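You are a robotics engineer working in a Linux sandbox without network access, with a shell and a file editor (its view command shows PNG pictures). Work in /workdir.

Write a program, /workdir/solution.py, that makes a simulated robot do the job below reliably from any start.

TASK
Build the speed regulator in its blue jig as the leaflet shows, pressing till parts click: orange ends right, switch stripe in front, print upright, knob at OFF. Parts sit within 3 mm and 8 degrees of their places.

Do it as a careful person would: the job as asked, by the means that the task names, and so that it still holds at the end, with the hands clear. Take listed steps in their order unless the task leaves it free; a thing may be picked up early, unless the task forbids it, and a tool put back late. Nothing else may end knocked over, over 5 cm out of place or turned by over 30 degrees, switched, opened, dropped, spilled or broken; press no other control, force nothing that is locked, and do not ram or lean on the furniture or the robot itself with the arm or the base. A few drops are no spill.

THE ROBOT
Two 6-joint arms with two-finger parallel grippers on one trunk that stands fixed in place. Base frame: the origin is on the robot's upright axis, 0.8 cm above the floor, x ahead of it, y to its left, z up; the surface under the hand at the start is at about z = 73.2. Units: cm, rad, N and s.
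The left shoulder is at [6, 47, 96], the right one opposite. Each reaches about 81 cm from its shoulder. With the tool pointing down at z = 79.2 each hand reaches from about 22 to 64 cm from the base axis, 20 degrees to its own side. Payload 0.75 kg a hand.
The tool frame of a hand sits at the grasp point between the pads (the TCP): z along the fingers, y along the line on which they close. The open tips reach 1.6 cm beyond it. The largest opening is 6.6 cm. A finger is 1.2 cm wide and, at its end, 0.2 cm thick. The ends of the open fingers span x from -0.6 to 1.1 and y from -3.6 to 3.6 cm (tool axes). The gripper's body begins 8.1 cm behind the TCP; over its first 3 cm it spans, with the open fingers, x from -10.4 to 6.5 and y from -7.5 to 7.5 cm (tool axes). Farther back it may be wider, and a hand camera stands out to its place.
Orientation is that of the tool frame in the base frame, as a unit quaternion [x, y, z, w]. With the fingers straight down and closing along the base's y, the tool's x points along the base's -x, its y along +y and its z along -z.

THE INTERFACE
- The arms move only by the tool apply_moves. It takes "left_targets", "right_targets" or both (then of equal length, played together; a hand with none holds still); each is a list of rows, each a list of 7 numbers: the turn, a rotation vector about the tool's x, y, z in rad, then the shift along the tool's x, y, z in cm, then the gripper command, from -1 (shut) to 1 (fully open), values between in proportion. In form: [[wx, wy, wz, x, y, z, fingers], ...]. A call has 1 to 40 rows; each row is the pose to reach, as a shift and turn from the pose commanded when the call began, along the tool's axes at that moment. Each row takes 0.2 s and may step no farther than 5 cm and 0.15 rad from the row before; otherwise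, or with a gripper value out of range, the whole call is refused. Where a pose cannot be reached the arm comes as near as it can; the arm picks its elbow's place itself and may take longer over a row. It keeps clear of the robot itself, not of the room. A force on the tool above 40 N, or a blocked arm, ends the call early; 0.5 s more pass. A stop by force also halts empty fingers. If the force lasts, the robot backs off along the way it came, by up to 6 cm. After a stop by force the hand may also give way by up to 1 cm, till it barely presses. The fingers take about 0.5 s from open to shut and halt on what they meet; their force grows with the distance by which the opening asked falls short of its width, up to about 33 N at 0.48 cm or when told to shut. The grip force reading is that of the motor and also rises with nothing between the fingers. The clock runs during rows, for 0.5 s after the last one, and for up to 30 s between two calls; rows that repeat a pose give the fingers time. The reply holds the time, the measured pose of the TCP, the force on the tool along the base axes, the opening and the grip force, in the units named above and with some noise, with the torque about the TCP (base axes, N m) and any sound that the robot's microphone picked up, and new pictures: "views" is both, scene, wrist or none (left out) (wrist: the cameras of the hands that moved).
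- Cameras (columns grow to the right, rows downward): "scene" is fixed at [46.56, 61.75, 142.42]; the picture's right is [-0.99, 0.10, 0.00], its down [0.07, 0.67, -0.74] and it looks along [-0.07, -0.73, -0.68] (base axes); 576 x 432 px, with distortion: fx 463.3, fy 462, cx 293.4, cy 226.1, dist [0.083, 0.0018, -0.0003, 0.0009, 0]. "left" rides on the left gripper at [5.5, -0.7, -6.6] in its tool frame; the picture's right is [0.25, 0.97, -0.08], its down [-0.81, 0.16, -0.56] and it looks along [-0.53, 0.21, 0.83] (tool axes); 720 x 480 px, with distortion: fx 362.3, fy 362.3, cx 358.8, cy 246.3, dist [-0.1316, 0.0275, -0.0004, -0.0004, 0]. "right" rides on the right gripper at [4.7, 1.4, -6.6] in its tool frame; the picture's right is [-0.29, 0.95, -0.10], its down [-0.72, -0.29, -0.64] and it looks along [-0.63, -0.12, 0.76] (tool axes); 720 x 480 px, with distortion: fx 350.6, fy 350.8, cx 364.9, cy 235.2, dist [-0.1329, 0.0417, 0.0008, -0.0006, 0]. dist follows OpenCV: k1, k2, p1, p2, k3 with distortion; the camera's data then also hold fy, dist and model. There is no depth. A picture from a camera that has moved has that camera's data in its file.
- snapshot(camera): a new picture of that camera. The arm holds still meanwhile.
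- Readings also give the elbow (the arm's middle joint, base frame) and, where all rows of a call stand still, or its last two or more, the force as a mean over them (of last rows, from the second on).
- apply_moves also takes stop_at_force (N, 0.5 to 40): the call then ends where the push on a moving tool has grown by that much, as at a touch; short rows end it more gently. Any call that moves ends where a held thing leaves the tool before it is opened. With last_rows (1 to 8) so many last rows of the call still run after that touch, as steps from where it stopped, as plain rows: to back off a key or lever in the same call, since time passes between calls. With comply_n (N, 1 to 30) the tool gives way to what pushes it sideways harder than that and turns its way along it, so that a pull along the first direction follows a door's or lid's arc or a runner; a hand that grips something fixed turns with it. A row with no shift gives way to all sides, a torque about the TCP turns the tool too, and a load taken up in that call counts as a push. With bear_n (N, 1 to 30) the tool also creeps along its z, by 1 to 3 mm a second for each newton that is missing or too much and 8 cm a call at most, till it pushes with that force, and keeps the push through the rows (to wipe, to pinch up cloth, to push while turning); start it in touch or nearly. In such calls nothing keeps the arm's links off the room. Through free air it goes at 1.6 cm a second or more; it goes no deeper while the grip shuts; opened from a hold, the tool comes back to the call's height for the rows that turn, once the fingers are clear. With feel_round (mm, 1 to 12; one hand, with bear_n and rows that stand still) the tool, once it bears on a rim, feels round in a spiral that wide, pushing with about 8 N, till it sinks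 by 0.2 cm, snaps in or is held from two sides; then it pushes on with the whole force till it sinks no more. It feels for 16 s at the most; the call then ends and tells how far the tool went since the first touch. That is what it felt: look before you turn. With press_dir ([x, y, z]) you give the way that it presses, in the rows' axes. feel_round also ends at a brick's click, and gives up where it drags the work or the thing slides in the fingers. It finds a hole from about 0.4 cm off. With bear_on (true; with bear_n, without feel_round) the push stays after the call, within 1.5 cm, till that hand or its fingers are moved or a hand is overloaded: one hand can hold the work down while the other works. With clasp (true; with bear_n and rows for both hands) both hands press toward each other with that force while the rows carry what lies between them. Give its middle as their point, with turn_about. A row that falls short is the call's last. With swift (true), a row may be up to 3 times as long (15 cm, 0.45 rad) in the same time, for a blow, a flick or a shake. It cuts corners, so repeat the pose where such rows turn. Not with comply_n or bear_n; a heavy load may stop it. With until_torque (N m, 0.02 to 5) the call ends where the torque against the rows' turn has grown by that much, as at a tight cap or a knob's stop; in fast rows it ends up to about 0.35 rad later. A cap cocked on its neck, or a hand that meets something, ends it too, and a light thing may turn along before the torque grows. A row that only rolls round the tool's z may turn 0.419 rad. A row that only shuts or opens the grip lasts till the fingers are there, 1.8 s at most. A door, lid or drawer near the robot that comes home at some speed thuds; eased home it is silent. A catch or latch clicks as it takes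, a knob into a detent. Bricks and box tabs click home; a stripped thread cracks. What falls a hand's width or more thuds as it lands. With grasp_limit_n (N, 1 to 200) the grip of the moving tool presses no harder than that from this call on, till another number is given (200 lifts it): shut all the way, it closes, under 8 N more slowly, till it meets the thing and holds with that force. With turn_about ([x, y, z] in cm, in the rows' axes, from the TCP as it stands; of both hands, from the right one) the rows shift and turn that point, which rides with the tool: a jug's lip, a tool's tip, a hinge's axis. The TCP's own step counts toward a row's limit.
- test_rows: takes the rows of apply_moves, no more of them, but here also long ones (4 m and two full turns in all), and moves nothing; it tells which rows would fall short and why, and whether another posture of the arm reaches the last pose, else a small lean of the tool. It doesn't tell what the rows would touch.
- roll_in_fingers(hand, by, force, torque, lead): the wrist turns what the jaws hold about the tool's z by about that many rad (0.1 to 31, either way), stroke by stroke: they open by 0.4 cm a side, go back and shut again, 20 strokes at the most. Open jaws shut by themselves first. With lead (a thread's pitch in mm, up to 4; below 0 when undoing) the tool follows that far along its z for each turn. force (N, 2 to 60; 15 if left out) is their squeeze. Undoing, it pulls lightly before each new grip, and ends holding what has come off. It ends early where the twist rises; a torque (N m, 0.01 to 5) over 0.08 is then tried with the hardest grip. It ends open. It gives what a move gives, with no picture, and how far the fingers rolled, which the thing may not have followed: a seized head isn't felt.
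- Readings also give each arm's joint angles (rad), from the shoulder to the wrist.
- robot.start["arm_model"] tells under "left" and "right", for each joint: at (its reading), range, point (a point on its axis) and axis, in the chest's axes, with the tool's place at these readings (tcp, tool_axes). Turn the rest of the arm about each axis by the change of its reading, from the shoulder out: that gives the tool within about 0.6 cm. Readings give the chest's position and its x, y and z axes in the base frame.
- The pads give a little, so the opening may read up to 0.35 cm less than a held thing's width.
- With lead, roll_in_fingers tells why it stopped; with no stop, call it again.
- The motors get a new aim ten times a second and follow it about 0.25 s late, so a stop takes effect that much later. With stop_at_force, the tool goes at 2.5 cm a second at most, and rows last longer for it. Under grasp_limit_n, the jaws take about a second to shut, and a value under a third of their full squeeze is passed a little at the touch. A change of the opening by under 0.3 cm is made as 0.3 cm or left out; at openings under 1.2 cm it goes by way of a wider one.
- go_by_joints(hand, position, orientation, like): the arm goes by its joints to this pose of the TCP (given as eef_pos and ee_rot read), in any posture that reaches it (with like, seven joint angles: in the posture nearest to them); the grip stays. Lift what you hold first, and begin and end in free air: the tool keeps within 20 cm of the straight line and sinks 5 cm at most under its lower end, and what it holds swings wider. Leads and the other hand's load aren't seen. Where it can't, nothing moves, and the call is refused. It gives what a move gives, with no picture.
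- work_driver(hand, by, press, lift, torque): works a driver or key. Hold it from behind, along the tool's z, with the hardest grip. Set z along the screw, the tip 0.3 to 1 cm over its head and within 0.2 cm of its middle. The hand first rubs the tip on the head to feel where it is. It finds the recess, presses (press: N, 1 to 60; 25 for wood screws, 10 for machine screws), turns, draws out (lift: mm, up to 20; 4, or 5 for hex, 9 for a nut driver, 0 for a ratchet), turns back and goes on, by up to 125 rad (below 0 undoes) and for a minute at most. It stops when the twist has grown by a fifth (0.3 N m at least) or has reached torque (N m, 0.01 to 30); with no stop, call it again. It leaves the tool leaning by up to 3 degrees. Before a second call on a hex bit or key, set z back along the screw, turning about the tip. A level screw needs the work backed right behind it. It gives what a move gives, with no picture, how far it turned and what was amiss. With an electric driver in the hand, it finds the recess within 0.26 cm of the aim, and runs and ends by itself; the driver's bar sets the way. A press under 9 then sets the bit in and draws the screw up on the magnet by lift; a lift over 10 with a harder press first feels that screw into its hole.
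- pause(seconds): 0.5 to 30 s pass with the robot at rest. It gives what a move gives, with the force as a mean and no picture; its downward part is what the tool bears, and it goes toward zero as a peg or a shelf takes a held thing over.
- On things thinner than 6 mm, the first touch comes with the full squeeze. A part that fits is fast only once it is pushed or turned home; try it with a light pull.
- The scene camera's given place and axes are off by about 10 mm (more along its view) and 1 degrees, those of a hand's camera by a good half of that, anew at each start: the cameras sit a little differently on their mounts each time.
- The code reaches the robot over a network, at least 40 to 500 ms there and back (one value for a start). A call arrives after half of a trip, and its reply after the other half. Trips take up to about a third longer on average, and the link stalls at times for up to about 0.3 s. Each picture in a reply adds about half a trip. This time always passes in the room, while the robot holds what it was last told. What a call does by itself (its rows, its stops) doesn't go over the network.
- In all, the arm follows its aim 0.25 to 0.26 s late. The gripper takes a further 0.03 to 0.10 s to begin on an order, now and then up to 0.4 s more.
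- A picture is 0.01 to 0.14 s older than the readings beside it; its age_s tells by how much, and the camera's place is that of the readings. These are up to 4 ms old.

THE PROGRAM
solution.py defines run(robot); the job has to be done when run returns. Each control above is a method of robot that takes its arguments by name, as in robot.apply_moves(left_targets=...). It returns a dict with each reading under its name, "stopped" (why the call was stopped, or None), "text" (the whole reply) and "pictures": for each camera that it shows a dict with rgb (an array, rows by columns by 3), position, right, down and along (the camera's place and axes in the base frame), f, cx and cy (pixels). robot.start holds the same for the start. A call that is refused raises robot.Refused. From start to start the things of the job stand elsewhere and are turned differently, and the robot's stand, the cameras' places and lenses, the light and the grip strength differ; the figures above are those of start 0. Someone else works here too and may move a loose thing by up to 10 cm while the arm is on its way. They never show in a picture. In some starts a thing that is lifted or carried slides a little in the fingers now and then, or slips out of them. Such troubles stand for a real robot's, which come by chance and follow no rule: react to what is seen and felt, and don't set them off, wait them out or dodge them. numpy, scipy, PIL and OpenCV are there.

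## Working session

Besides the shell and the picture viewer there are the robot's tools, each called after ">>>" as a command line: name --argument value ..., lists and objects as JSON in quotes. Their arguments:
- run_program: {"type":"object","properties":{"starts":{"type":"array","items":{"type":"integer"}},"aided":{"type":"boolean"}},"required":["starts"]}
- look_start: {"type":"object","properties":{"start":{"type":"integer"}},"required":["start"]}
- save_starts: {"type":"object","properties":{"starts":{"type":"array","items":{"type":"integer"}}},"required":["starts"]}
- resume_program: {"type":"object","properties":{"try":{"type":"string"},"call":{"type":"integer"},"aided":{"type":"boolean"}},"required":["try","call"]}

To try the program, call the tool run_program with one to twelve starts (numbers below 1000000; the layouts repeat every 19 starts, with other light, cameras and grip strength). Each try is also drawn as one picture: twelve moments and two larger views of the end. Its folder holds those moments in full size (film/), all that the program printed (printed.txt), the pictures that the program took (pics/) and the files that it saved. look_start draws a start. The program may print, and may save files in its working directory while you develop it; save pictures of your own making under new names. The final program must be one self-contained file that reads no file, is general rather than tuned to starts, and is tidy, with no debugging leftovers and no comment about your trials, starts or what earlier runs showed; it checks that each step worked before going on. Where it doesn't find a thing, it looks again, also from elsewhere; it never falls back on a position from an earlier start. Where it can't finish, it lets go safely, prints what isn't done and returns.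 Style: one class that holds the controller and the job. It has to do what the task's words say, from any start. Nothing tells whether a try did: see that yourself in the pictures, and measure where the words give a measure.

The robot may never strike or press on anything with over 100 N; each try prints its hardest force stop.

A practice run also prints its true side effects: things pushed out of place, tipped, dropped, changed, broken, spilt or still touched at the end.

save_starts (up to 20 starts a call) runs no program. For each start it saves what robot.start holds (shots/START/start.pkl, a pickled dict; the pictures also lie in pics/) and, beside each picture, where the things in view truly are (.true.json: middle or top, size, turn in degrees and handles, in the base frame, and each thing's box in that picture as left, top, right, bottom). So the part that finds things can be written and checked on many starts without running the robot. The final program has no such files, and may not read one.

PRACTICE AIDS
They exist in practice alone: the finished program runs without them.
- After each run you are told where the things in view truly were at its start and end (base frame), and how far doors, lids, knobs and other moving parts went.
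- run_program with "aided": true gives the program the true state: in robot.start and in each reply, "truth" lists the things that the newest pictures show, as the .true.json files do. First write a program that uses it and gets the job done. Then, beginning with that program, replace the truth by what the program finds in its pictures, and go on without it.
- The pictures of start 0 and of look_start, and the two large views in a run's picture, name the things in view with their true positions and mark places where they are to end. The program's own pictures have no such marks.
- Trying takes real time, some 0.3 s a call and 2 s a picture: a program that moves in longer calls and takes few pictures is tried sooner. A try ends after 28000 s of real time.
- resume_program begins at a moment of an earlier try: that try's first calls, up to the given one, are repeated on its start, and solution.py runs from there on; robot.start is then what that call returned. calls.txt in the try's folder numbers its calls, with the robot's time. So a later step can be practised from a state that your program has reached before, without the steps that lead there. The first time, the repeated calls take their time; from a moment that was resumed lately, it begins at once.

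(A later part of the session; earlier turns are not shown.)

```bash
cd /workdir; cat src/d_vision.py src/e_arm.py
```

```text
# ---------------------------------------------------------------- fitting shapes to pictures

# Log colour as brightness and two hue axes; shading is less certain than hue, so it counts less.
TONE_AXES = np.array([[0.33, 0.34, 0.33], [0.9, -0.9, 0.0], [0.5, 0.5, -1.0]], np.float32)
SHADOW = 0.65                           # the table beside a thing may be darker by this much


def tone(rgb):
    return np.log(np.asarray(rgb, np.float32) + 25) @ TONE_AXES.T


def as_view(picture):
    rgb = np.asarray(picture["rgb"])[..., :3].astype(np.float32)
    given = np.eye(4)
    given[:3, :3] = Rotation.from_matrix(
        np.array([picture["right"], picture["down"], picture["along"]]).T).as_matrix()
    given[:3, 3] = picture["position"]
    view = Record(rgb=rgb, given=given, blurred={}, size=np.array(rgb.shape[1::-1]),
                  f=np.array([picture["f"], picture.get("fy", picture["f"])]),
                  centre=np.array([picture["cx"], picture["cy"]]),
                  dist=np.array(picture.get("dist", np.zeros(5)), float))
    view.ground = table_tone(view)
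    return view


def blurred(view, sigma):
    if sigma not in view.blurred:
        view.blurred[sigma] = cv2.GaussianBlur(view.rgb, (0, 0), sigma)
    return view.blurred[sigma]


def pixels(view, rays):
    """Pixels of rays (x / z, y / z in the camera's frame)."""
    k1, k2, p1, p2, k3 = view.dist
    x, y = rays[..., 0], rays[..., 1]
    r = np.minimum(x * x + y * y, 3.0)
    return np.stack([x * k + 2 * p1 * x * y + p2 * (r + 2 * x * x),
                     y * k + p1 * (r + 2 * y * y) + 2 * p2 * x * y], -1) * view.f + view.centre


def rays_at(view, uv):
    uv = np.asarray(uv, float)
    rays = (uv - view.centre) / view.f
    for _ in range(12):
        rays = rays + (uv - pixels(view, rays)) / view.f
    return rays


def rays_to(points):
    return points[..., :2] / np.maximum(points[..., 2:], 0.05)


def in_picture(view, rays, margin=3):
    uv = pixels(view, rays)
    return ((uv > margin) & (uv < view.size - 1 - margin)).all(-1)


def colours_at(view, rays, sigma=0.5):
    uv = pixels(view, rays).astype(np.float32)
    flat = uv.reshape(len(uv), -1, 2)
    return cv2.remap(blurred(view, sigma), flat, None, cv2.INTER_LINEAR,
                     borderMode=cv2.BORDER_REPLICATE).reshape(*uv.shape[:-1], 3)


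def smooth_terms(rays):
    x, y = rays[..., 0], rays[..., 1]
    return np.stack([1 + 0 * x, x, y, x * x, x * y, y * y], -1).astype(np.float32)


def table_tone(view):
    """The bare table's tone, which varies smoothly over a picture, as factors of smooth_terms."""
    rays = rays_at(view, np.stack(np.meshgrid(*(np.arange(6, n, 12) for n in view.size)), -1))
    tones, terms = tone(colours_at(view, rays, 2.0)).reshape(-1, 3), smooth_terms(rays).reshape(-1, 6)
    factors = np.zeros((6, 3), np.float32)
    factors[0] = tone(TABLE)
    factors[0] = np.median([factors[0], *tones[(np.abs(tones - factors[0]) < (0.45, 0.16, 0.25)).all(1)]], axis=0)
    tones, level, factors = tones - factors[0], factors, 0 * factors
    for reach in (0.25, 0.18, 0.12, 0.1):
        bare = norm((tones - terms @ factors) * (1, 2, 2)) < reach
        factors = np.linalg.solve(terms[bare].T @ terms[bare] + 3 * np.eye(6), terms[bare].T @ tones[bare])
    return np.float32(level + factors)


def cast(rays, bodies):
    """The first body and face that each ray meets; bodies are (shape, pose in the camera)."""
    depth = np.full(len(rays), np.inf)
    owner, face = np.full(len(rays), -1), np.zeros(len(rays), int)
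    x, y = rays.T
    lines = np.stack([x, y, np.ones(len(rays))])
    for b, (form, T) in enumerate(bodies):
        normals = form.planes[:, :3] @ T[:3, :3].T
        offsets = form.planes[:, 3] + normals @ T[:3, 3]
        seen = rays_to(carry(T, form.corners))
        low = np.minimum.reduceat(seen, form.corner_at[:-1])
        high = np.maximum.reduceat(seen, form.corner_at[:-1])
        near = (x >= low[:, :1]) & (x <= high[:, :1]) & (y >= low[:, 1:]) & (y <= high[:, 1:])
        for k in np.flatnonzero(near.any(1)):
            i = np.flatnonzero(near[k])
            own = slice(form.face_at[k], form.face_at[k + 1])
            slope = normals[own] @ lines[:, i] + 1e-15
            t = offsets[own, None] / slope
            entries = np.where(slope < 0, t, -np.inf)
            enter = entries.max(0)
            hit = (enter < np.where(slope > 0, t, np.inf).min(0)) & (enter > 0) & (enter < depth[i])
            i = i[hit]
            depth[i], owner[i], face[i] = enter[hit], b, own.start + entries[:, hit].argmax(0)
    return owner, face


def shades(owner, face, bodies, up):
    """Expected colour of what rays meet: faces look the darker the less they face upward."""
    colour = np.tile(np.array(TABLE, float), (len(owner), 1))
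    for b, (form, T) in enumerate(bodies):
        f = face[owner == b]
        aside = 1 - np.maximum(form.planes[f, :3] @ (T[:3, :3].T @ up), -0.2)
        colour[owner == b] = form.colours[f] * (1 - aside[:, None] * (0.42, 0.39, 0.43))
    return colour


def outline(view, form, T, others=(), spacing=3.0, most=900):
    """Points on the visible edges of a shape, with the colour step expected across each."""
    f = view.f[0]
    eye = inv(T)[:3, 3]
    normals = form.planes[:, :3]
    facing = normals @ eye > form.planes[:, 3]
    a, b, left, right = form.edges.T
    creased = form.creases & ((normals[left] * normals[right]).sum(1) < 0.88)
    rim = facing[left] != facing[right]
    ahead = carry(T, form.corners)
    seen = rays_to(ahead)
    length = norm(seen[a] - seen[b]) * f * (rim | (creased & facing[left]))
    length *= np.minimum(ahead[a, 2], ahead[b, 2]) > 0.5
    total = np.cumsum(length)
    spacing = max(spacing, total[-1] / (2 * most))
    marks = np.arange(spacing / 2, total[-1], spacing)
    e = np.searchsorted(total, marks)
    back = (total[e] - marks) / length[e]
    za, zb = ahead[a[e], 2], ahead[b[e], 2]
    back = back * zb / (back * zb + (1 - back) * za)
    span = form.corners[b[e]] - form.corners[a[e]]
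    points = form.corners[b[e]] - back[:, None] * span
    sheer = unit(np.cross(points - eye, span))
    across = unit((sheer @ T[:3, :3].T)[:, :2])
    rays = rays_to(carry(T, points))
    bodies = [(form, T), *others]
    probes = np.array([-0.3, 0.3, -1.3, 1.3, -4.0, 4.0]) / f
    owner, face = cast((rays + probes[:, None, None] * across).reshape(-1, 2), bodies)
    tones = tone(shades(owner, face, bodies, view.up)).reshape(6, -1, 3)
    owner, face = owner.reshape(6, -1), face.reshape(6, -1)
    step = (tones[1] + 2 * tones[3] - tones[0] - 2 * tones[2]) / 3
    own = (owner[:2] == 0) & ((face[:2] == left[e]) | (face[:2] == right[e]))
    wide = (face[0] == face[4]) & (face[1] == face[5])
    vague = own.all(0) & wide & (norm(step) < 0.15)
    grazed = ((owner[4] > 0) & (owner[4] != owner[0])) | ((owner[5] > 0) & (owner[5] != owner[1]))
    keep = own.any(0) & ~grazed & (vague | (norm(step) >= 0.15)) & in_picture(view, rays)
    step[vague] = (0.2, 0, 0)
    shadow = SHADOW * (np.float32(owner[2] < 0) - (owner[3] < 0))
    corner = normals[left[e]] + normals[right[e]]
    out = np.where(rim[e, None], sheer * np.sign((sheer * corner).sum(1))[:, None], unit(corner))
    points = points + form.rounding[e, None] * (out - corner)
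    return Record(points=points[keep], across=across[keep], step=step[keep], vague=vague[keep],
                  shadow=shadow[keep], edge=e[keep], back=back[keep], bend=(out - corner)[keep], spacing=spacing,
                  wide=(owner[4] != owner[5])[keep] | wide[keep])


def likeness(seen, line):
    """How well colour steps that are seen agree with those expected along an outline, from 0 to 1."""
    step, shadow = np.repeat(line.step[:, None], seen.shape[1], 1), line.shadow[:, None]
    step[..., 0] += np.clip(seen[..., 0] - step[..., 0], np.minimum(shadow, 0), np.maximum(shadow, 0))
    along = (seen * unit(step)).sum(-1)
    along = np.where(line.vague[:, None], np.abs(along), np.maximum(along, 0))
    return (along / (norm(seen) + 0.02)) ** 3 * np.minimum(along / (0.4 * np.maximum(norm(step), 0.2)), 1)


def edge_offsets(view, line, rays, reach):
    """For each outline point: how far (px) the best matching edge lies across it, and how good it is."""
    pitch = 0.5 if reach <= 4 else 1.0 if reach <= 10 else 2.0
    half = int(reach / pitch) + 3
    t = np.arange(-half, half + 1) * pitch
    along = line.across[:, ::-1] * (1, -1)
    grid = (t[:, None, None] * line.across[:, None, None]
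            + np.array([-1.2, 0, 1.2])[:, None] * along[:, None, None])
    rgb = colours_at(view, rays[:, None, None] + grid / view.f[0], pitch).mean(2)
    tones = tone(rgb)
    wide = np.pad(tones, ((0, 0), (1, 1), (0, 0)), "edge")
    quality = likeness(wide[:, 6:] - wide[:, :-6], line)[:, 1:-1]
    slope = norm(rgb[:, 4:] - rgb[:, :-4])
    before, here, after = slope[:, :-2], slope[:, 1:-1], slope[:, 2:]
    quality = quality * ((here >= before) & (here > after))
    t = t[3:-3]
    best = (quality * np.sqrt(here) * np.exp(-(t / reach) ** 2)).argmax(1)
    i = np.arange(len(rays)), best
    nudge = 0.5 * (after[i] - before[i]) / np.maximum(2 * here[i] - before[i] - after[i], 1e-6)
    return t[best] + np.clip(nudge, -0.5, 0.5) * pitch, quality[i]


def edge_errors(view, line, T, targets):
    """Distances (px) of outline points from their edges, and their change with a motion of the shape."""
    ahead = carry(T, line.points)
    rays = rays_to(ahead)
    pull = np.column_stack([line.across, -(line.across * rays).sum(1)]) * view.f[0] / ahead[:, 2:]
    pull = pull @ T[:3, :3]
    return ((rays - targets) * line.across).sum(1) * view.f[0], np.hstack([np.cross(line.points, pull), pull])


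def refine(view, form, T, prior, others=(), reaches=(8, 5, 3, 2, 2), anchor=None):
    """Fits a shape's pose in the camera to the picture's edges, starting from T.

    prior is the information matrix of the belief that the pose is anchor (T if left out).
    The result holds the pose, the picture's own information and the share of edges found."""
    anchor = T if anchor is None else anchor
    fit = Record(T=T, info=np.zeros((6, 6)), push=np.zeros(6), score=0.0, length=0.0)
    line = drawn = None
    for reach in reaches:
        if line is None or np.abs(rays_to(carry(T, line.points)) - drawn).max() * view.f[0] > 1.5:
            line = outline(view, form, T, others, most=900 if reach <= 4 else 400)
            drawn = rays_to(carry(T, line.points))
        if len(line.points) < 8:
            return Record(T=T, info=np.zeros((6, 6)), push=np.zeros(6), score=0.0, length=0.0)
        rays = rays_to(carry(T, line.points))
        offsets, quality = edge_offsets(view, line, rays, reach)
        targets = rays + offsets[:, None] * line.across / view.f[0]
        trust = quality / (0.25 + 0.06 * np.bincount(line.edge)[line.edge]) * np.where(line.vague, 0.15, 1)
        for width in np.maximum(reach * np.array([0.8, 0.5, 0.3, 0.25]), 0.9):
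            errors, J = edge_errors(view, line, T, targets)
            weights = trust / (1 + (errors / width) ** 2) ** 2 / width ** 2
            fit.info, fit.push = J.T @ (weights[:, None] * J), J.T @ (weights * errors)
            change = -np.linalg.solve(fit.info + prior, fit.push + prior @ to_six(inv(anchor) @ T))
            T = T @ to_pose(change)
            fit.push = fit.push + fit.info @ change
        found = np.minimum(quality * 1.5, 1) * np.exp(-(errors / 1.5) ** 2)
        fit.T, fit.length, fit.line, fit.targets, fit.weights = T, len(found) * line.spacing, line, targets, weights
        fit.score = float(np.average(found, weights=np.minimum(norm(line.step), 0.6)))
    return fit


def evidence(fit, radius):
    """What a fit tells, given the pictures' own faults: errors root @ motion + bias of unit spread.

    Depth comes from the apparent size alone, so it is the least sure, and the more so for small things."""
    ray = np.append(np.zeros(3), inv(fit.T)[:3, 3]) * (0.002 + 0.025 / radius)
    floor = np.linalg.inv(certainty(0.02 / radius, 0.012)) + np.outer(ray, ray)
    blunt = np.linalg.inv(np.eye(6) + fit.info @ floor / 2) / 2
    values, vectors = np.linalg.eigh(blunt @ fit.info)
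    values = np.sqrt(np.maximum(values, 1e-6))
    return values[:, None] * vectors.T, vectors.T @ blunt @ fit.push / values


def shifts(view, form, T, reach, others=(), count=2):
    """The best few placements of a shape within reach (px) of T in the picture, as (score, pose)."""
    line = outline(view, form, T, others, most=160)
    if len(line.points) < 8:
        return []
    extent = np.ptp(rays_to(carry(T, line.points)), axis=0).max() * view.f[0]
    pitch = 1.0 if extent < 40 and reach < 15 else 2.0 if extent < 130 and reach < 50 else 4.0
    ticks = np.arange(-int(reach / pitch), int(reach / pitch) + 1) * pitch / view.f[0]
    moves = np.stack(np.meshgrid(ticks, ticks), -1).reshape(-1, 2)
    rays = rays_to(carry(T, line.points))[:, None] + moves
    side = line.across[:, None] * (0.5 + pitch) / view.f[0]
    seen = tone(colours_at(view, rays + side, pitch / 2)) - tone(colours_at(view, rays - side, pitch / 2))
    scores = np.average(likeness(seen, line), axis=0,
                        weights=np.minimum(norm(line.step), 0.6) * (0.3 + line.wide))
    table = scores.reshape(len(ticks), -1)
    peaks = np.flatnonzero(table == cv2.dilate(table, np.ones((5, 5))))
    depth = carry(T, line.points)[:, 2].mean()
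    return [(scores[k], slide(*moves[k] * depth) @ T) for k in peaks[np.argsort(-scores[peaks])[:count]]]


# ---------------------------------------------------------------- arm geometry

JOINTS = [0, 1, 3, 4, 5, 6]             # the readings list a seventh joint that is fixed
LINK_MASSES = np.array([0.0, 0.79, 0.32, 0.41, 0.12, 0.6])
STIFFNESS = np.array([160, 265, 380, 50, 100, 50.0])            # N m / rad
FRICTION = np.array([2.5, 6.8, 7.5, 3.5, 4.5, 4.0]) / 1000      # rad
LOAD_FRICTION = np.array([0, 1.8, 0, 0, 0, 0]) / 1000           # rad / N m
DROOP = np.array([0, 2.2, 1.0, 0, 8.0, 0]) / 1000               # rad / N m


def arm_geometry(start, hand):
    model = start["arm_model"][hand]
    points = np.array(model["point"]) + (0, 0, round(start["chest position"][2], 1))
    low, high = np.array(model["range"])[JOINTS].T
    return Record(shoulder=points[1], side=np.sign(model["axis"][0][2]), low=low, high=high,
                  upper=np.hypot(30, 6), crook=np.arctan2(6, 30), fore=30.0,
                  hand=norm(np.subtract(model["tcp"], model["point"][5])))


def forward(geo, q):
    """The tool's pose, and a point on and the direction of each joint's axis."""
    s = geo.side
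    links = (geo.shoulder, (0, 0, 0), (0, 0, geo.upper), (geo.fore, 0, 0), (0, 0, 0), (0, 0, 0))
    turns = (s * q[0], q[1] + geo.crook, q[2] - geo.crook - np.pi / 2, s * q[3], q[4], s * q[5])
    R, at = np.eye(3), np.zeros(3)
    points, axes = np.zeros((6, 3)), np.zeros((6, 3))
    for j, (k, sign) in enumerate(((2, s), (1, 1), (1, 1), (0, s), (1, 1), (0, s))):
        points[j] = at = at + R @ links[j]
        axes[j] = sign * R[:, k]
        u, v, c, d = (k + 1) % 3, (k + 2) % 3, np.cos(turns[j]), np.sin(turns[j])
        R[:, u], R[:, v] = c * R[:, u] + d * R[:, v], c * R[:, v] - d * R[:, u]
    T = np.eye(4)
    T[:3] = np.column_stack([-R[:, 2], R[:, 1], R[:, 0], at + geo.hand * R[:, 0]])
    return T, points, axes


def backward(geo, T):
    """Joint angles for one tool pose or a stack of them (elbow up, wrist bent down)."""
    s = geo.side
    x, y, z = (T[..., :3, k] for k in range(3))
    wrist = T[..., :3, 3] - geo.hand * z - geo.shoulder
    d = np.clip(norm(wrist), 5, geo.upper + geo.fore)
    heading = np.arctan2(wrist[..., 1], wrist[..., 0])
    slant = np.arctan2(norm(wrist[..., :2]), wrist[..., 2])
    upper = slant - np.arccos(np.clip((geo.upper ** 2 + d * d - geo.fore ** 2) / (2 * geo.upper * d), -1, 1))
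    fore = slant + np.arccos(np.clip((geo.fore ** 2 + d * d - geo.upper ** 2) / (2 * geo.fore * d), -1, 1))
    e1 = np.stack([np.sin(fore) * np.cos(heading), np.sin(fore) * np.sin(heading), np.cos(fore)], -1)
    e2 = np.stack([-np.sin(heading), np.cos(heading), 0 * heading], -1)
    e3 = np.cross(e1, e2)
    return np.stack([s * heading, upper - geo.crook, fore - upper + geo.crook,
                     s * np.arctan2((z * e2).sum(-1), -(z * e3).sum(-1)),
                     np.arccos(np.clip((z * e1).sum(-1), -1, 1)),
                     s * np.arctan2((y * e1).sum(-1), -(x * e1).sum(-1))], -1)


def weight_torques(T, points, axes):
    """Torque (N m) that the arm's own weight puts on each joint."""
    centres = np.array([points[0], 0.33 * points[1] + 0.67 * points[2], 0.65 * points[2] + 0.35 * points[3],
                        0.17 * points[2] + 0.83 * points[3], *carry(T, [(0, 0, -15.3), (-1, 0, -9)])])
    moments = np.cumsum((LINK_MASSES[:, None] * centres)[::-1], 0)[::-1]
    moments -= np.cumsum(LINK_MASSES[::-1])[::-1, None] * points
    return -0.0981 * (axes[:, 0] * moments[:, 1] - axes[:, 1] * moments[:, 0])


def read_joints(geo, reply, hand):
    """Joint angles, sharpened beyond their rounding by the readings of the tool and the elbow."""
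    q = np.array(reply[hand + "_joint angles"])[JOINTS]
    T, points, axes = forward(geo, q)
    turn = Rotation.from_quat(reply[hand + "_ee_rot"]) * Rotation.from_matrix(T[:3, :3].T)
    elbow = np.cross(axes, points[2] - points).T * (1, 1, 0, 0, 0, 0)
    A = np.vstack([np.eye(6) / 1e-3, np.cross(axes, T[:3, 3] - points).T / 0.005, elbow / 0.012, axes.T / 7e-4])
    b = np.concatenate([np.zeros(6), (reply[hand + "_eef_pos"] - T[:3, 3]) / 0.005,
                        (reply[hand + "_elbow"] - points[2]) / 0.012, turn.as_rotvec() / 7e-4])
    return q + np.linalg.lstsq(A, b, rcond=None)[0]


def trailing(geo, q, way):
    """By how much each joint's aim has to lead it, from its weight and its friction, when it goes that way."""
    torques = weight_torques(*forward(geo, q))
    return way * (FRICTION + LOAD_FRICTION * np.abs(torques)) - DROOP * torques


def joint_room(geo, q):
    """The least distance (rad) of the joints from their stops and from a straight elbow or wrist."""
    low = np.maximum(geo.low, (-9, -9, 0.35, -2, 0.2, -9))
    high = np.minimum(geo.high, (9, 9, 2.6, 2, 2.1, 9))
    return np.minimum(q - low, high - q).min(-1) - 0.02


def joint_steps(geo, start, end):
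    """Joint angles up to end, in steps that a row may take."""
    for count in itertools.count(1):
        steps = [start + (end - start) * k / count for k in range(count + 1)]
        poses = [forward(geo, q)[0] for q in steps]
        changes = np.array([to_six(inv(a) @ b) for a, b in zip(poses, poses[1:])])
        if norm(changes[:, :3]).max() < 0.14 and norm(changes[:, 3:]).max() < 4.5:
            return steps[1:]
```

```bash
cd /workdir; cat src/f_find.py src/g_plan.py src/l_consts.py src/m_class.py src/n_map.py
```

```text
# ---------------------------------------------------------------- finding things in a picture
# Here a view also holds camera (its pose in the base frame) and blinds (the bodies that only hide others).

BENCH = np.stack(np.meshgrid(np.arange(22, 80, 0.3), np.arange(-56, 56, 0.3), [0.0]), -1)[:, :, 0]
AREA_WEIGHTS = np.float32([0.4, 1, 1])          # over whole faces, light and shade count less than across edges


def against_table(rgb):
    return (tone(rgb) - tone(TABLE)) * AREA_WEIGHTS


def backdrop(view, rays, blur, known):
    """For a grid of rays: the tone against the table's, its square beyond what known things explain,
    and whether the blinds leave them free."""
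    seen = (tone(colours_at(view, rays, blur)) - smooth_terms(np.clip(rays, -1.5, 1.5)) @ view.ground) * AREA_WEIGHTS
    bodies = [*view.blinds, *known]
    inside = in_picture(view, rays) & (norm(rays) < 1.7)
    owner, face = cast(rays[inside], bodies)
    rest, free = seen.copy(), inside.copy()
    rest[inside] -= against_table(shades(owner, face, bodies, view.up))
    free[inside] = (owner < 0) | (owner >= len(view.blinds))
    return seen, np.square(rest).sum(-1), cv2.erode(np.float32(free), np.ones((3, 3)))


def stencil(view, form, T, rays, others=()):
    """How a shape should look along a grid of rays: its tones, where it is, and a rim round that."""
    bodies = [(form, T), *others]
    owner, face = cast(rays.reshape(-1, 2), bodies)
    own = np.float32(owner == 0).reshape(rays.shape[:2])
    tones = against_table(shades(owner, face, bodies, view.up)).reshape(*own.shape, 3)
    return tones * own[..., None], own, cv2.dilate(own, np.ones((7, 7))) - own


def blur_for(pixels_apart):
    return 0.5 if pixels_apart < 1.6 else 1.0 if pixels_apart < 3.2 else 2.0


def spots(view, thing, level, known, count):
    """The likeliest places of a thing on the bench: its colours there and not round about."""
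    points = BENCH + (0, 0, level + 1)
    seen, rest, free = backdrop(view, rays_to(carry(inv(view.camera), points)), 1.0, known)
    free *= unit(view.camera[:3, 3] - points)[..., 2] > 0.5
    colours = np.unique(thing.form.colours, axis=0) if thing.name in ("board", "switch") else thing.form.colours[:1]
    off = np.min([np.square(seen - against_table(0.85 * c)).sum(-1) for c in colours], 0)
    alike, clutter = np.maximum((rest - off) / (rest + off + 0.01), 0), np.clip(rest / 0.05 - 0.5, 0, 1)

    def total(values, size):
        return cv2.boxFilter(values * free, -1, (int(size / 0.6) * 2 + 1,) * 2, normalize=False)

    width, inner = np.sqrt(thing.size[0] * thing.size[1]), 2 * thing.radius + 1.5
    score = (total(alike, width) / (int(width / 0.6) * 2 + 1) ** 2
             - 0.7 * (total(clutter, inner + 4) - total(clutter, inner) + 10)
             / (total(1, inner + 4) - total(1, inner) + 10))
    peaks = np.flatnonzero((score == cv2.dilate(score, np.ones((int(width / 0.3) * 2 + 5,) * 2))) & (score > 0.05))
    return points.reshape(-1, 3)[peaks[np.argsort(-score.ravel()[peaks])[:count]]]


def resting(form, face, heading, place):
    """The pose of a shape that lies on that face, turned to heading, with its middle over place."""
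    T = spin(z=heading) @ face
    corners = carry(T, form.corners)
    middle = carry(T, form.solids[0].corners.mean(0))
    return slide(*(place - (middle[0], middle[1], corners[:, 2].min()))) @ T


def placements(view, thing, spot, poses, known):
    """Slides each of the poses (base frame) about over the spot; the best of each as (score, pose)."""
    pitch = max(thing.radius, 0.8 * thing.height) / 15
    ticks = np.arange(-31, 32) * pitch
    points = spot + np.stack(np.meshgrid(ticks, ticks, [0.0]), -1)[:, :, 0]
    eye = inv(view.camera)
    rays = rays_to(carry(eye, points))
    seen, rest, free = backdrop(view, rays, blur_for(pitch * view.f[0] / norm(carry(eye, spot))), known)
    layers = np.dstack([seen * free[..., None], (rest - np.square(seen).sum(-1)) * free])
    found = []
    for W in poses:
        tones, own, rim = stencil(view, thing.form, eye @ W, rays[8:-8, 8:-8])
        gain = (cv2.matchTemplate(layers, np.dstack([2 * tones, own]), cv2.TM_CCORR)
                - cv2.matchTemplate(free, np.square(tones).sum(-1), cv2.TM_CCORR))
        score = gain / (cv2.matchTemplate(rest * free, own + rim, cv2.TM_CCORR) + 0.1 * np.square(tones).sum() + 1e-3)
        i, j = np.unravel_index(score.argmax(), score.shape)
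        found.append((score[i, j], slide((j - 8) * pitch, (i - 8) * pitch) @ W))
    return found


def rays_over(view, form, T, count):
    """A grid of rays that covers a shape, and the blur that suits it."""
    seen = rays_to(carry(T, form.corners))
    low, high = np.clip(seen.min(0), -1.4, 1.3), np.clip(seen.max(0), -1.3, 1.4)
    pitch = np.sqrt(np.prod(high - low)) / count
    ticks = [np.arange(a - 3 * pitch, b + 3 * pitch, pitch) for a, b in zip(low, high)]
    return np.stack(np.meshgrid(*ticks), -1), blur_for(pitch * view.f[0])


def agreement(view, form, T, known):
    """The share of what is unexplained in and round a shape's outline that the shape explains,
    and the share of the shape that is in sight."""
    rays, blur = rays_over(view, form, T, 30)
    seen, rest, free = backdrop(view, rays, blur, known)
    whole = stencil(view, form, T, rays)[1].sum()
    tones, own, rim = stencil(view, form, T, rays, known)
    gain = ((rest - np.square(seen - tones).sum(-1)) * own * free).sum()
    return gain / ((rest * (own + rim) * free).sum() + 1e-3), (own * free).sum() / max(whole, 1)


def best_turn(view, form, T, turns, known=()):
    """Of turns that leave the outline the same, the one whose markings match, and by how much it wins."""
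    rays, blur = rays_over(view, form, T, 60)
    seen, _, free = backdrop(view, rays, blur, ())
    drawn = [stencil(view, form, T @ turn, rays, known) for turn in turns]
    inside = (cv2.erode(np.min([own for _, own, _ in drawn], 0), np.ones((3, 3))) * free) > 0
    if inside.sum() < 50:
        return turns[0], 0.0
    looks = np.array([cv2.GaussianBlur(tones, (0, 0), 0.7)[inside] for tones, _, _ in drawn]) / AREA_WEIGHTS
    errors = seen[inside] / AREA_WEIGHTS - looks
    errors = np.square(errors - np.median(errors, axis=(0, 1))).sum((1, 2))
    best = errors.argmin()
    apart = np.square(looks - looks[best]).sum((1, 2))
    rivals = apart >= 0.6 * apart.max()
    return turns[best], ((errors - errors[best]) / (apart + 0.5))[rivals].min()


def print_on_top(view, part, T, others):
    """Whether the top of a part at T bears print: from 1 (plainly) over 0 (can't tell) to -1 (plainly not)."""
    ticks = np.linspace(-0.33, 0.33, 17)
    points = carry(T, np.stack(np.meshgrid(ticks, ticks, [1.0]), -1).reshape(-1, 3) * part.size)
    rays, middle = rays_to(points), points.mean(0)
    shown = in_picture(view, rays) & (cast(rays, [(part.form, T), *others])[0] == 0)
    if not shown.all() or norm(middle) > 19 or T[:3, 2] @ unit(middle) > -0.3:
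        return 0.0
    green = np.log(colours_at(view, rays, 0.7)[:, 1] + 25).reshape(17, 17)
    ink = np.maximum((green - np.median(green)) * np.sign(part.form.colours[-1, 1] - part.form.colours[0, 1]), 0)
    contrast = np.abs(ink - cv2.GaussianBlur(ink, (7, 7), 2))[3:-3, 3:-3].mean()
    return np.clip(2 * np.log(contrast / 0.019 + 0.01), -1, 1)


def unmoved(view, earlier, form, T):
    """Whether the print and edges within a shape at T show where they did in an earlier picture."""
    rays = rays_over(view, form, T, 80)[0]
    rays = rays[cv2.erode(stencil(view, form, T, rays, view.blinds)[1], np.ones((5, 5))) > 0]
    around = np.array([(1, 0), (0, 1), (-1, 0), (0, -1)])

    def slopes(picture, move):
        brightness = tone(colours_at(picture, rays[:, None] + (move + around) / view.f, 0.7))[..., 0]
        return unit(np.clip(brightness[:, :2] - brightness[:, 2:], -0.3, 0.3).ravel())

    moves = np.array(list(itertools.product(np.arange(-4.2, 4.3, 0.7), repeat=2)))
    alike = np.array([slopes(view, move) for move in moves]) @ slopes(earlier, 0)
    DRIFT[:] = *moves[alike.argmax()], alike.max()
    return alike.max() > 0.3 and norm(moves[alike.argmax()]) < 1.7


DRIFT = [0, 0, 0]


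def perches(view, thing, spot, known):
    """Where a thing seen at a spot 1 cm over the table may rest: the spot as far over that, and whether askew."""
    ray = view.camera[:3, 3] - spot
    steps = spot + np.arange(7, -0.1, -0.2)[:, None] * ray / ray[2]
    met = steps[distances(steps, [(form, view.camera @ T) for form, T in known], -np.inf) < 0.25]
    racked = [(spot + RACK_HEIGHT * ray / ray[2], False)] if thing.racked else []
    return [(spot, False), *racked, *((point + ray / ray[2], True) for point in met[:1])]


def search(view, thing, level, known, faces):
    """Fits of a thing, lying on one of the faces, at its likeliest places in a picture."""
    eye, others, fits = inv(view.camera), [*view.blinds, *known], []
    slant, step = (0.4, np.pi / 8) if thing.small else (0.2, np.pi / 12)
    tilts = [spin(x * slant, y * slant) for x, y in ((0, 0), (1, 0), (-1, 0), (0, 1), (0, -1))]
    for spot in spots(view, thing, level, known, 3):
        found = []
        for (perch, askew), (face, span) in itertools.product(perches(view, thing, spot, known), faces):
            poses = [resting(thing.form, tilt @ face, heading, perch - UP)
                     for heading in np.arange(0, span - 0.01, step) for tilt in (tilts if askew else tilts[:1])]
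            placed = sorted(placements(view, thing, perch, poses, known), key=lambda f: -f[0])
            found += [(score, W, askew) for score, W in placed[:2 + askew]]
        for score, W, askew in found:
            if score > max(0.15, 0.75 * max(f[0] for f in found)):
                near = thing.radius * view.f[0] > 20 * norm(carry(eye, spot))
                fit = refine(view, thing.form, eye @ W, level_certainty(W, slant if askew else 0.05, 0.4, 2, 0.7),
                             others, (5, 3, 2, 2) if not near else (8, 5, 3, 2) if thing.small else (14, 8, 8, 5, 3, 2))
                fit.agreement, fit.shown = agreement(view, thing.form, fit.T, known)
                fit.view, fit.W = view, view.camera @ fit.T
                fit.merit = fit.score * max(fit.agreement, 0) * min(2 * fit.shown, 1) * (0.9 if askew else 1)
                fits.append(fit)
    return fits


def level_certainty(W, tilt, heading, place, height):
    """Information matrix, in its own frame, of a pose W that is known thus along the base's axes."""
    A = np.kron(np.eye(2), W[:3, :3])
    return A.T @ certainty(np.array([tilt, tilt, heading]), np.array([place, place, height])) @ A


def find_fingers(view, opening, mount):
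    """The fingers' pose in their hand's camera, which sits near mount."""
    form, told = fingers(opening), inv(mount)
    starts = sorted((s for z in np.arange(-1.5, 1.6, 0.3) for s in shifts(view, form, slide(z=z) @ told, 60, count=1)),
                    key=lambda s: -s[0])
    return max((refine(view, form, T, certainty(0.006, 0.4), reaches=(14, 8, 5, 3, 2), anchor=told)
                for _, T in starts[:2]), key=lambda fit: fit.score)


def paper_map(view):
    """The picture at a quarter of its size: 1 where it shows paper, -1 where it shows the bare table."""
    rays = rays_at(view, np.stack(np.meshgrid(*(np.arange(0, n, 4) for n in view.size)), -1))
    seen = tone(colours_at(view, rays, 2.0)) - smooth_terms(rays) @ view.ground
    paper = (seen[..., 0] > -0.25) & (np.abs(seen[..., 1] - 0.27) < 0.17) & (np.abs(seen[..., 2] - 0.1) < 0.22)
    return np.float32(paper) - (norm(seen * (1, 2, 2)) < 0.17)


def leaflet_scores(view, places, level):
    """How well a picture bears out the leaflet at each (x, y, heading): paper on it, table next to it."""
    on = [(x, 0.5 * z, z) for x in np.linspace(-20.3, 20.3, 15) for z in (0.5, 2, 5, 10)]
    off = [(x, y, 0) for x in np.linspace(-20, 20, 15) for y in (-0.6, -2)]
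    off += [(x, 0.5 * z, z) for x in (-24, -21.8, 21.8, 24) for z in (0.5, 2, 5)]
    x, y, z = np.array(on + off).T
    cos, sin = np.cos(places[:, 2:]), np.sin(places[:, 2:])
    points = np.stack([places[:, :1] + cos * x - sin * y, places[:, 1:2] + sin * x + cos * y, level + z + 0 * cos], -1)
    uv = np.float32(pixels(view, rays_to(carry(inv(view.camera), points))) / 4)
    return cv2.remap(view.paper, uv, None, cv2.INTER_LINEAR) @ np.repeat([1, -0.7], [len(on), len(off)])


def find_leaflet(views, level, near, reach):
    """The leaflet's x, y and heading within reach of near."""
    ticks = np.array(list(itertools.product(np.linspace(-1, 1, 17), repeat=3)))
    for share in (1, 0.15):
        places = near + ticks * reach * share
        scores = sum(leaflet_scores(view, places, level) for view in views) - norm(ticks)
        near = places[scores.argmax()]
    return near


# ---------------------------------------------------------------- holds and clearances

def hand_points(opening, camera):
    """Points on the hand in the tool frame, and the room that each needs."""
    points = []
    for side, z in itertools.product(SIDES, (1.6, 1.25, 0.9, 0.5, 0, -0.6, -1.3, -2.1, -3)):
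        a, b, c, d = np.array(finger_section(side, opening, z))
        points += [*np.linspace(a, d, 4), *np.linspace(b, c, 4)]
    bulk = [(x, side * (opening / 2 + y), -3.5) for x in (-1.8, 0, 1.8) for side in SIDES for y in (2.5, 4)]
    bulk += itertools.product(np.linspace(-10.4, 6.5, 8), np.linspace(-7.5, 7.5, 7), [-8.1])
    bulk += itertools.product((-11, 0, 7), (-7.5, 0, 7.5), [-14])
    bulk += [camera + step for step in itertools.product((-1, 1.5), (-1.5, 1.5), (-2, 0.5))]
    return np.array(points + bulk), np.repeat([0.0, 0.7], [len(points), len(bulk)])


def distances(points, obstacles, level):
    """How far points are from the table and from obstacles (shape, pose), up to 3 cm."""
    gap = np.minimum(points[..., 2] - level, 3.0)
    for form, W in obstacles:
        local = carry(inv(W), points)
        near = ((local > form.corners.min(0) - 3) & (local < form.corners.max(0) + 3)).all(-1)
        beyond = np.float32(local[near]) @ np.float32(form.planes[:, :3].T) - np.float32(form.planes[:, 3])
        gap[near] = np.minimum(gap[near], np.maximum.reduceat(beyond, form.face_at[:-1], axis=1).min(1))
    return gap


def carry_all(poses, points):
    return np.swapaxes(poses[..., :3, :3] @ points.T + poses[..., :3, 3:], -1, -2)


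def body_clear(poses, level):
    """Whether, at these tool poses, the gripper's body keeps off the table and the foot of the robot's stand."""
    ends = carry_all(poses, np.array([(-10.4, 0, -8.1), (5, 0, -7.5)]))
    off_table = ends[..., 0, 2] - 7.5 * np.abs(poses[..., 2, 1]) > level + 0.75
    return off_table & ((ends[..., 0] > 22.7) | (ends[..., 2] > 85)).all(-1) & (poses[..., 0, 3] > 26.5)


def holds(part, W, tilts=(0,)):
    """The ways to take a part that lies at W: the tool's pose in the part's frame before and after gripping.

    With a tilt of the closing line the hand reaches farther, and the part rights itself between the pads."""
    found, slope = [], max(0.45, 0.01 + min(abs(W[2, :3] @ hold.axis) for hold in part.grips))
    for hold, tilt, side in itertools.product(part.grips, tilts, SIDES):
        across, middle = side * W[:3, :3] @ hold.axis, carry(W, hold.middle)
        if abs(across[2]) > slope:
            continue
        down = unit(across * across[2] - UP)
        depth = (hold.middle[2] - hold.floor if upright(W) else middle[2] - lowest(part, W) - 0.15) - abs(tilt)
        tilted = slide(*middle) @ pose(np.cross(across, down) * tilt) @ slide(*-middle)
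        for lean in np.radians(np.arange(-52, 53, 4)):
            along = pose(across * lean)[:3, :3] @ down
            tip = middle + 0.4 * (along - np.cos(lean) * down) + down * min(0.5, depth - 0.5 * abs(np.sin(lean)))
            T = np.eye(4)
            T[:3, :3] = np.column_stack([np.cross(across, along), across, along])
            T[:3, 3] = tip - T[:3, :3] @ TIP
            found.append(Record(before=inv(W) @ tilted @ T, T=inv(W) @ T, width=hold.width,
                                cost=hold.cost + 15 * abs(tilt)))
    return found


def levelled(W, limit=0.06):
    """W with one of its axes set upright, if that takes a turn of less than limit."""
    axis = W[:3, np.abs(W[2, :3]).argmax()]
    turn = np.cross(axis * np.sign(axis[2]), UP)
    angle = np.arcsin(norm(turn))
    return slide(*W[:3, 3]) @ pose(unit(turn) * angle * (angle < limit)) @ slide(*-W[:3, 3]) @ W


def upright(W):
    return W[2, 2] > 0.8


def as_laid(part, W):
    """The part as it lies at W, set down at the origin with its x, or if toppled its foot, toward +x."""
    heading = yaw_of(W) if upright(W) else np.arctan2(-W[1, 2], -W[0, 2])
    return resting(part.form, W, -heading, np.zeros(3))


def lowest(part, W):
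    return carry(W, part.form.corners)[:, 2].min()


# ---------------------------------------------------------------- the controller and the job

OPEN = 6.6
TAKING_GAP, LEAVING_GAP = 1.4, 0.9      # how much wider than a part the fingers open on the table and at a seat
TIGHT_GAP = 0.5                         # the same for a part that lies close to something
TILTS = (0, -0.12, 0.12, -0.24, 0.24)   # of the closing line, for parts that are hard to reach
SUNK = 0.29                             # a part higher than this above its seat stands on a rim
RIGHTING = 1.4                          # the hand can turn a part by this much from table to table
TABLE_HEIGHT = 73.8                     # a first guess; the cameras measure it
PAD = slide(*TIP) @ slide(z=-0.4)       # where the fingers bear on a part, in the tool frame
PRESS_REACH = np.array([0, 0.06, 0, 0, 0, 0])       # how far a full press aims beyond the joints' angles
RUN_UP = np.array([4, 4, 9, 5, 5, 4]) / 1000        # the least turn that takes up a joint's slack
FEELING = [(0, 0)] * 3 + [(0, 0.12), (0, -0.12), (0.12, 0), (-0.12, 0)]      # where a part is offered to its seat
# Things in the order in which they are looked for, with the least merit of a find.
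LEAST_MERIT = {"jig": 0.3, "cover": 0.36, "backplate": 0.33, "board": 0.15, "red capacitor": 0.38,
               "yellow capacitor": 0.38, "blue capacitor": 0.4, "switch": 0.24, "knob": 0.3}
FIELD = np.array(list(itertools.product(np.arange(27, 73, 2), np.arange(-48, 49, 2), [1.0])))


class RegulatorBuilder:
    """Keeps a map of the bench and of the arms' errors, moves the arms and builds the regulator."""

    def __init__(self, robot):
        self.robot = robot
        self.x, self.sigma, self.covariance = np.zeros(0), np.zeros(0), np.zeros((0, 0))
        self.sightings = []
        self.table = self.frame(None, slide(z=TABLE_HEIGHT), (0, 0, 0, 0, 0, 1.5))
        self.arms = [self.new_arm(hand) for hand in ("left", "right")]
        self.things = {k.name: Record(**vars(k), frame=None, state="lost", clicked=False, sure=False, prints=[],
                                      last_seen=(45, 0), false_finds=[]) for k in (JIG, *PARTS)}
        self.jig, *self.parts = self.things.values()
        self.leaflet, self.racks, self.work = None, [], None

    def new_arm(self, hand):
        start = self.robot.start
        geo = arm_geometry(start, hand)
        q = read_joints(geo, start, hand)
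        mount = inv(forward(geo, q)[0]) @ as_view(start["pictures"][hand]).given
        return Record(name=hand, geo=geo, q=q, aim=q.copy(), way=np.zeros(6), opening=OPEN,
                      width=start[hand + "_grip_width"], told_mount=mount, mount=mount, held=None, parked=False,
                      force=np.zeros(3), setbacks=[],
                      base=self.frame(None, slide(*geo.shoulder), (0.004,) * 3 + (0.2,) * 3),
                      offsets=self.unknowns([0.04] * 6), sag=self.unknowns([0, 0.001, 0.002, 0.01, 0.01, 0.01]),
                      flange=self.unknowns([0.008] * 3 + [0.1] * 3))

    # ------------------------------------------------------------ the map: one fit over all sightings

    def unknowns(self, sigma):
        """Adds unknowns, zero for now with these standard deviations, and tells where they stand."""
        sigma = np.maximum(sigma, 1e-5)
        at = len(self.x) + np.arange(len(sigma))
        self.x, self.sigma = np.append(self.x, 0 * sigma), np.append(self.sigma, sigma)
        self.covariance = np.pad(self.covariance, (0, len(sigma)))
        self.covariance[at, at] = sigma ** 2
        return at

    def frame(self, parent, nominal, sigma):
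        """An uncertain pose in its parent frame, or without a parent in the base frame."""
        return Record(parent=parent, nominal=nominal, at=self.unknowns(sigma))

    def chain(self, frame):
        """A frame's pose, the unknowns that it rests on, and the motion that each of them gives it."""
        T, at, motions = self.chain(frame.parent) if frame.parent else (np.eye(4), frame.at[:0], np.zeros((6, 0)))
        x = self.x[frame.at]
        T = T @ frame.nominal @ slide(*x[3:])
        return T @ spin(*x[:3]), np.concatenate([at, frame.at]), np.hstack([motions, adjoint(T)])

    def tool_chain(self, arm, q, torques):
        B, at, motions = self.chain(arm.base)
        B = B @ slide(*-arm.geo.shoulder)
        T, points, axes = forward(arm.geo, q + self.x[arm.offsets] + self.x[arm.sag] * torques)
        joints = adjoint(B) @ np.vstack([axes.T, np.cross(points, axes).T])
        return (B @ T @ to_pose(self.x[arm.flange]), np.concatenate([at, arm.offsets, arm.sag, arm.flange]),
                np.hstack([motions, joints, joints * torques, adjoint(B @ T)]))

    def camera_chain(self, shot):
        T, at, motions = self.tool_chain(shot.arm, shot.q, shot.torques)
        return (T @ to_pose(self.x[shot.at]) @ shot.arm.mount, np.concatenate([at, shot.at]),
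                np.hstack([motions, adjoint(T)]))

    def seen_from(self, shot, frame, camera=None):
        """A frame's pose in a shot's camera, with its unknowns and their motions in that frame."""
        T, at, motions = self.chain(frame)
        C, camera_at, camera_motions = camera or self.camera_chain(shot)
        return inv(C) @ T, np.concatenate([at, camera_at]), adjoint(inv(T)) @ np.hstack([motions, -camera_motions])

    def where(self, thing):
        return self.tool(thing.holder) @ thing.in_hand if thing.state == "held" else self.chain(thing.frame)[0]

    def tool(self, arm):
        """Where the fingers truly are."""
        return self.tool_chain(arm, arm.q, weight_torques(*forward(arm.geo, arm.q)))[0]

    def level(self):
        return self.chain(self.table)[0][2, 3]

    def joints_for(self, arm, T):
        """Joint readings at which the fingers are truly at T (one pose or a stack)."""
        B = self.chain(arm.base)[0] @ slide(*-arm.geo.shoulder)
        q = backward(arm.geo, inv(B) @ T @ inv(to_pose(self.x[arm.flange]))) - self.x[arm.offsets]
        return q - self.x[arm.sag] * weight_torques(*forward(arm.geo, q)) if q.ndim == 1 else q

    def note(self, shot, thing, fit):
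        root, bias = evidence(fit, thing.radius)
        self.sightings.append(Record(shot=shot, frame=thing.frame, back=inv(fit.T), root=root, bias=bias, misfit=0.0))

    def solve(self, rounds=2, doubt=1.0):
        """Gauss-Newton steps on all unknowns; with doubt 1 a sighting far off counts for next to nothing."""
        for _ in range(rounds):
            H, slope, cameras = np.diag(self.sigma ** -2.0), self.x / self.sigma ** 2, {}
            for s in self.sightings:
                if id(s.shot) not in cameras:
                    cameras[id(s.shot)] = self.camera_chain(s.shot)
                T, at, motions = self.seen_from(s.shot, s.frame, cameras[id(s.shot)])
                errors, J = s.root @ to_six(s.back @ T) + s.bias, s.root @ motions
                s.misfit = errors @ errors
                weight = (1 + s.misfit / 20) ** -doubt
                H[np.ix_(at, at)] += weight * J.T @ J
                slope[at] += weight * J.T @ errors
            scale = np.outer(self.sigma, self.sigma)
            self.covariance = np.linalg.inv(H * scale) * scale
            self.x = self.x - self.covariance @ slope
```

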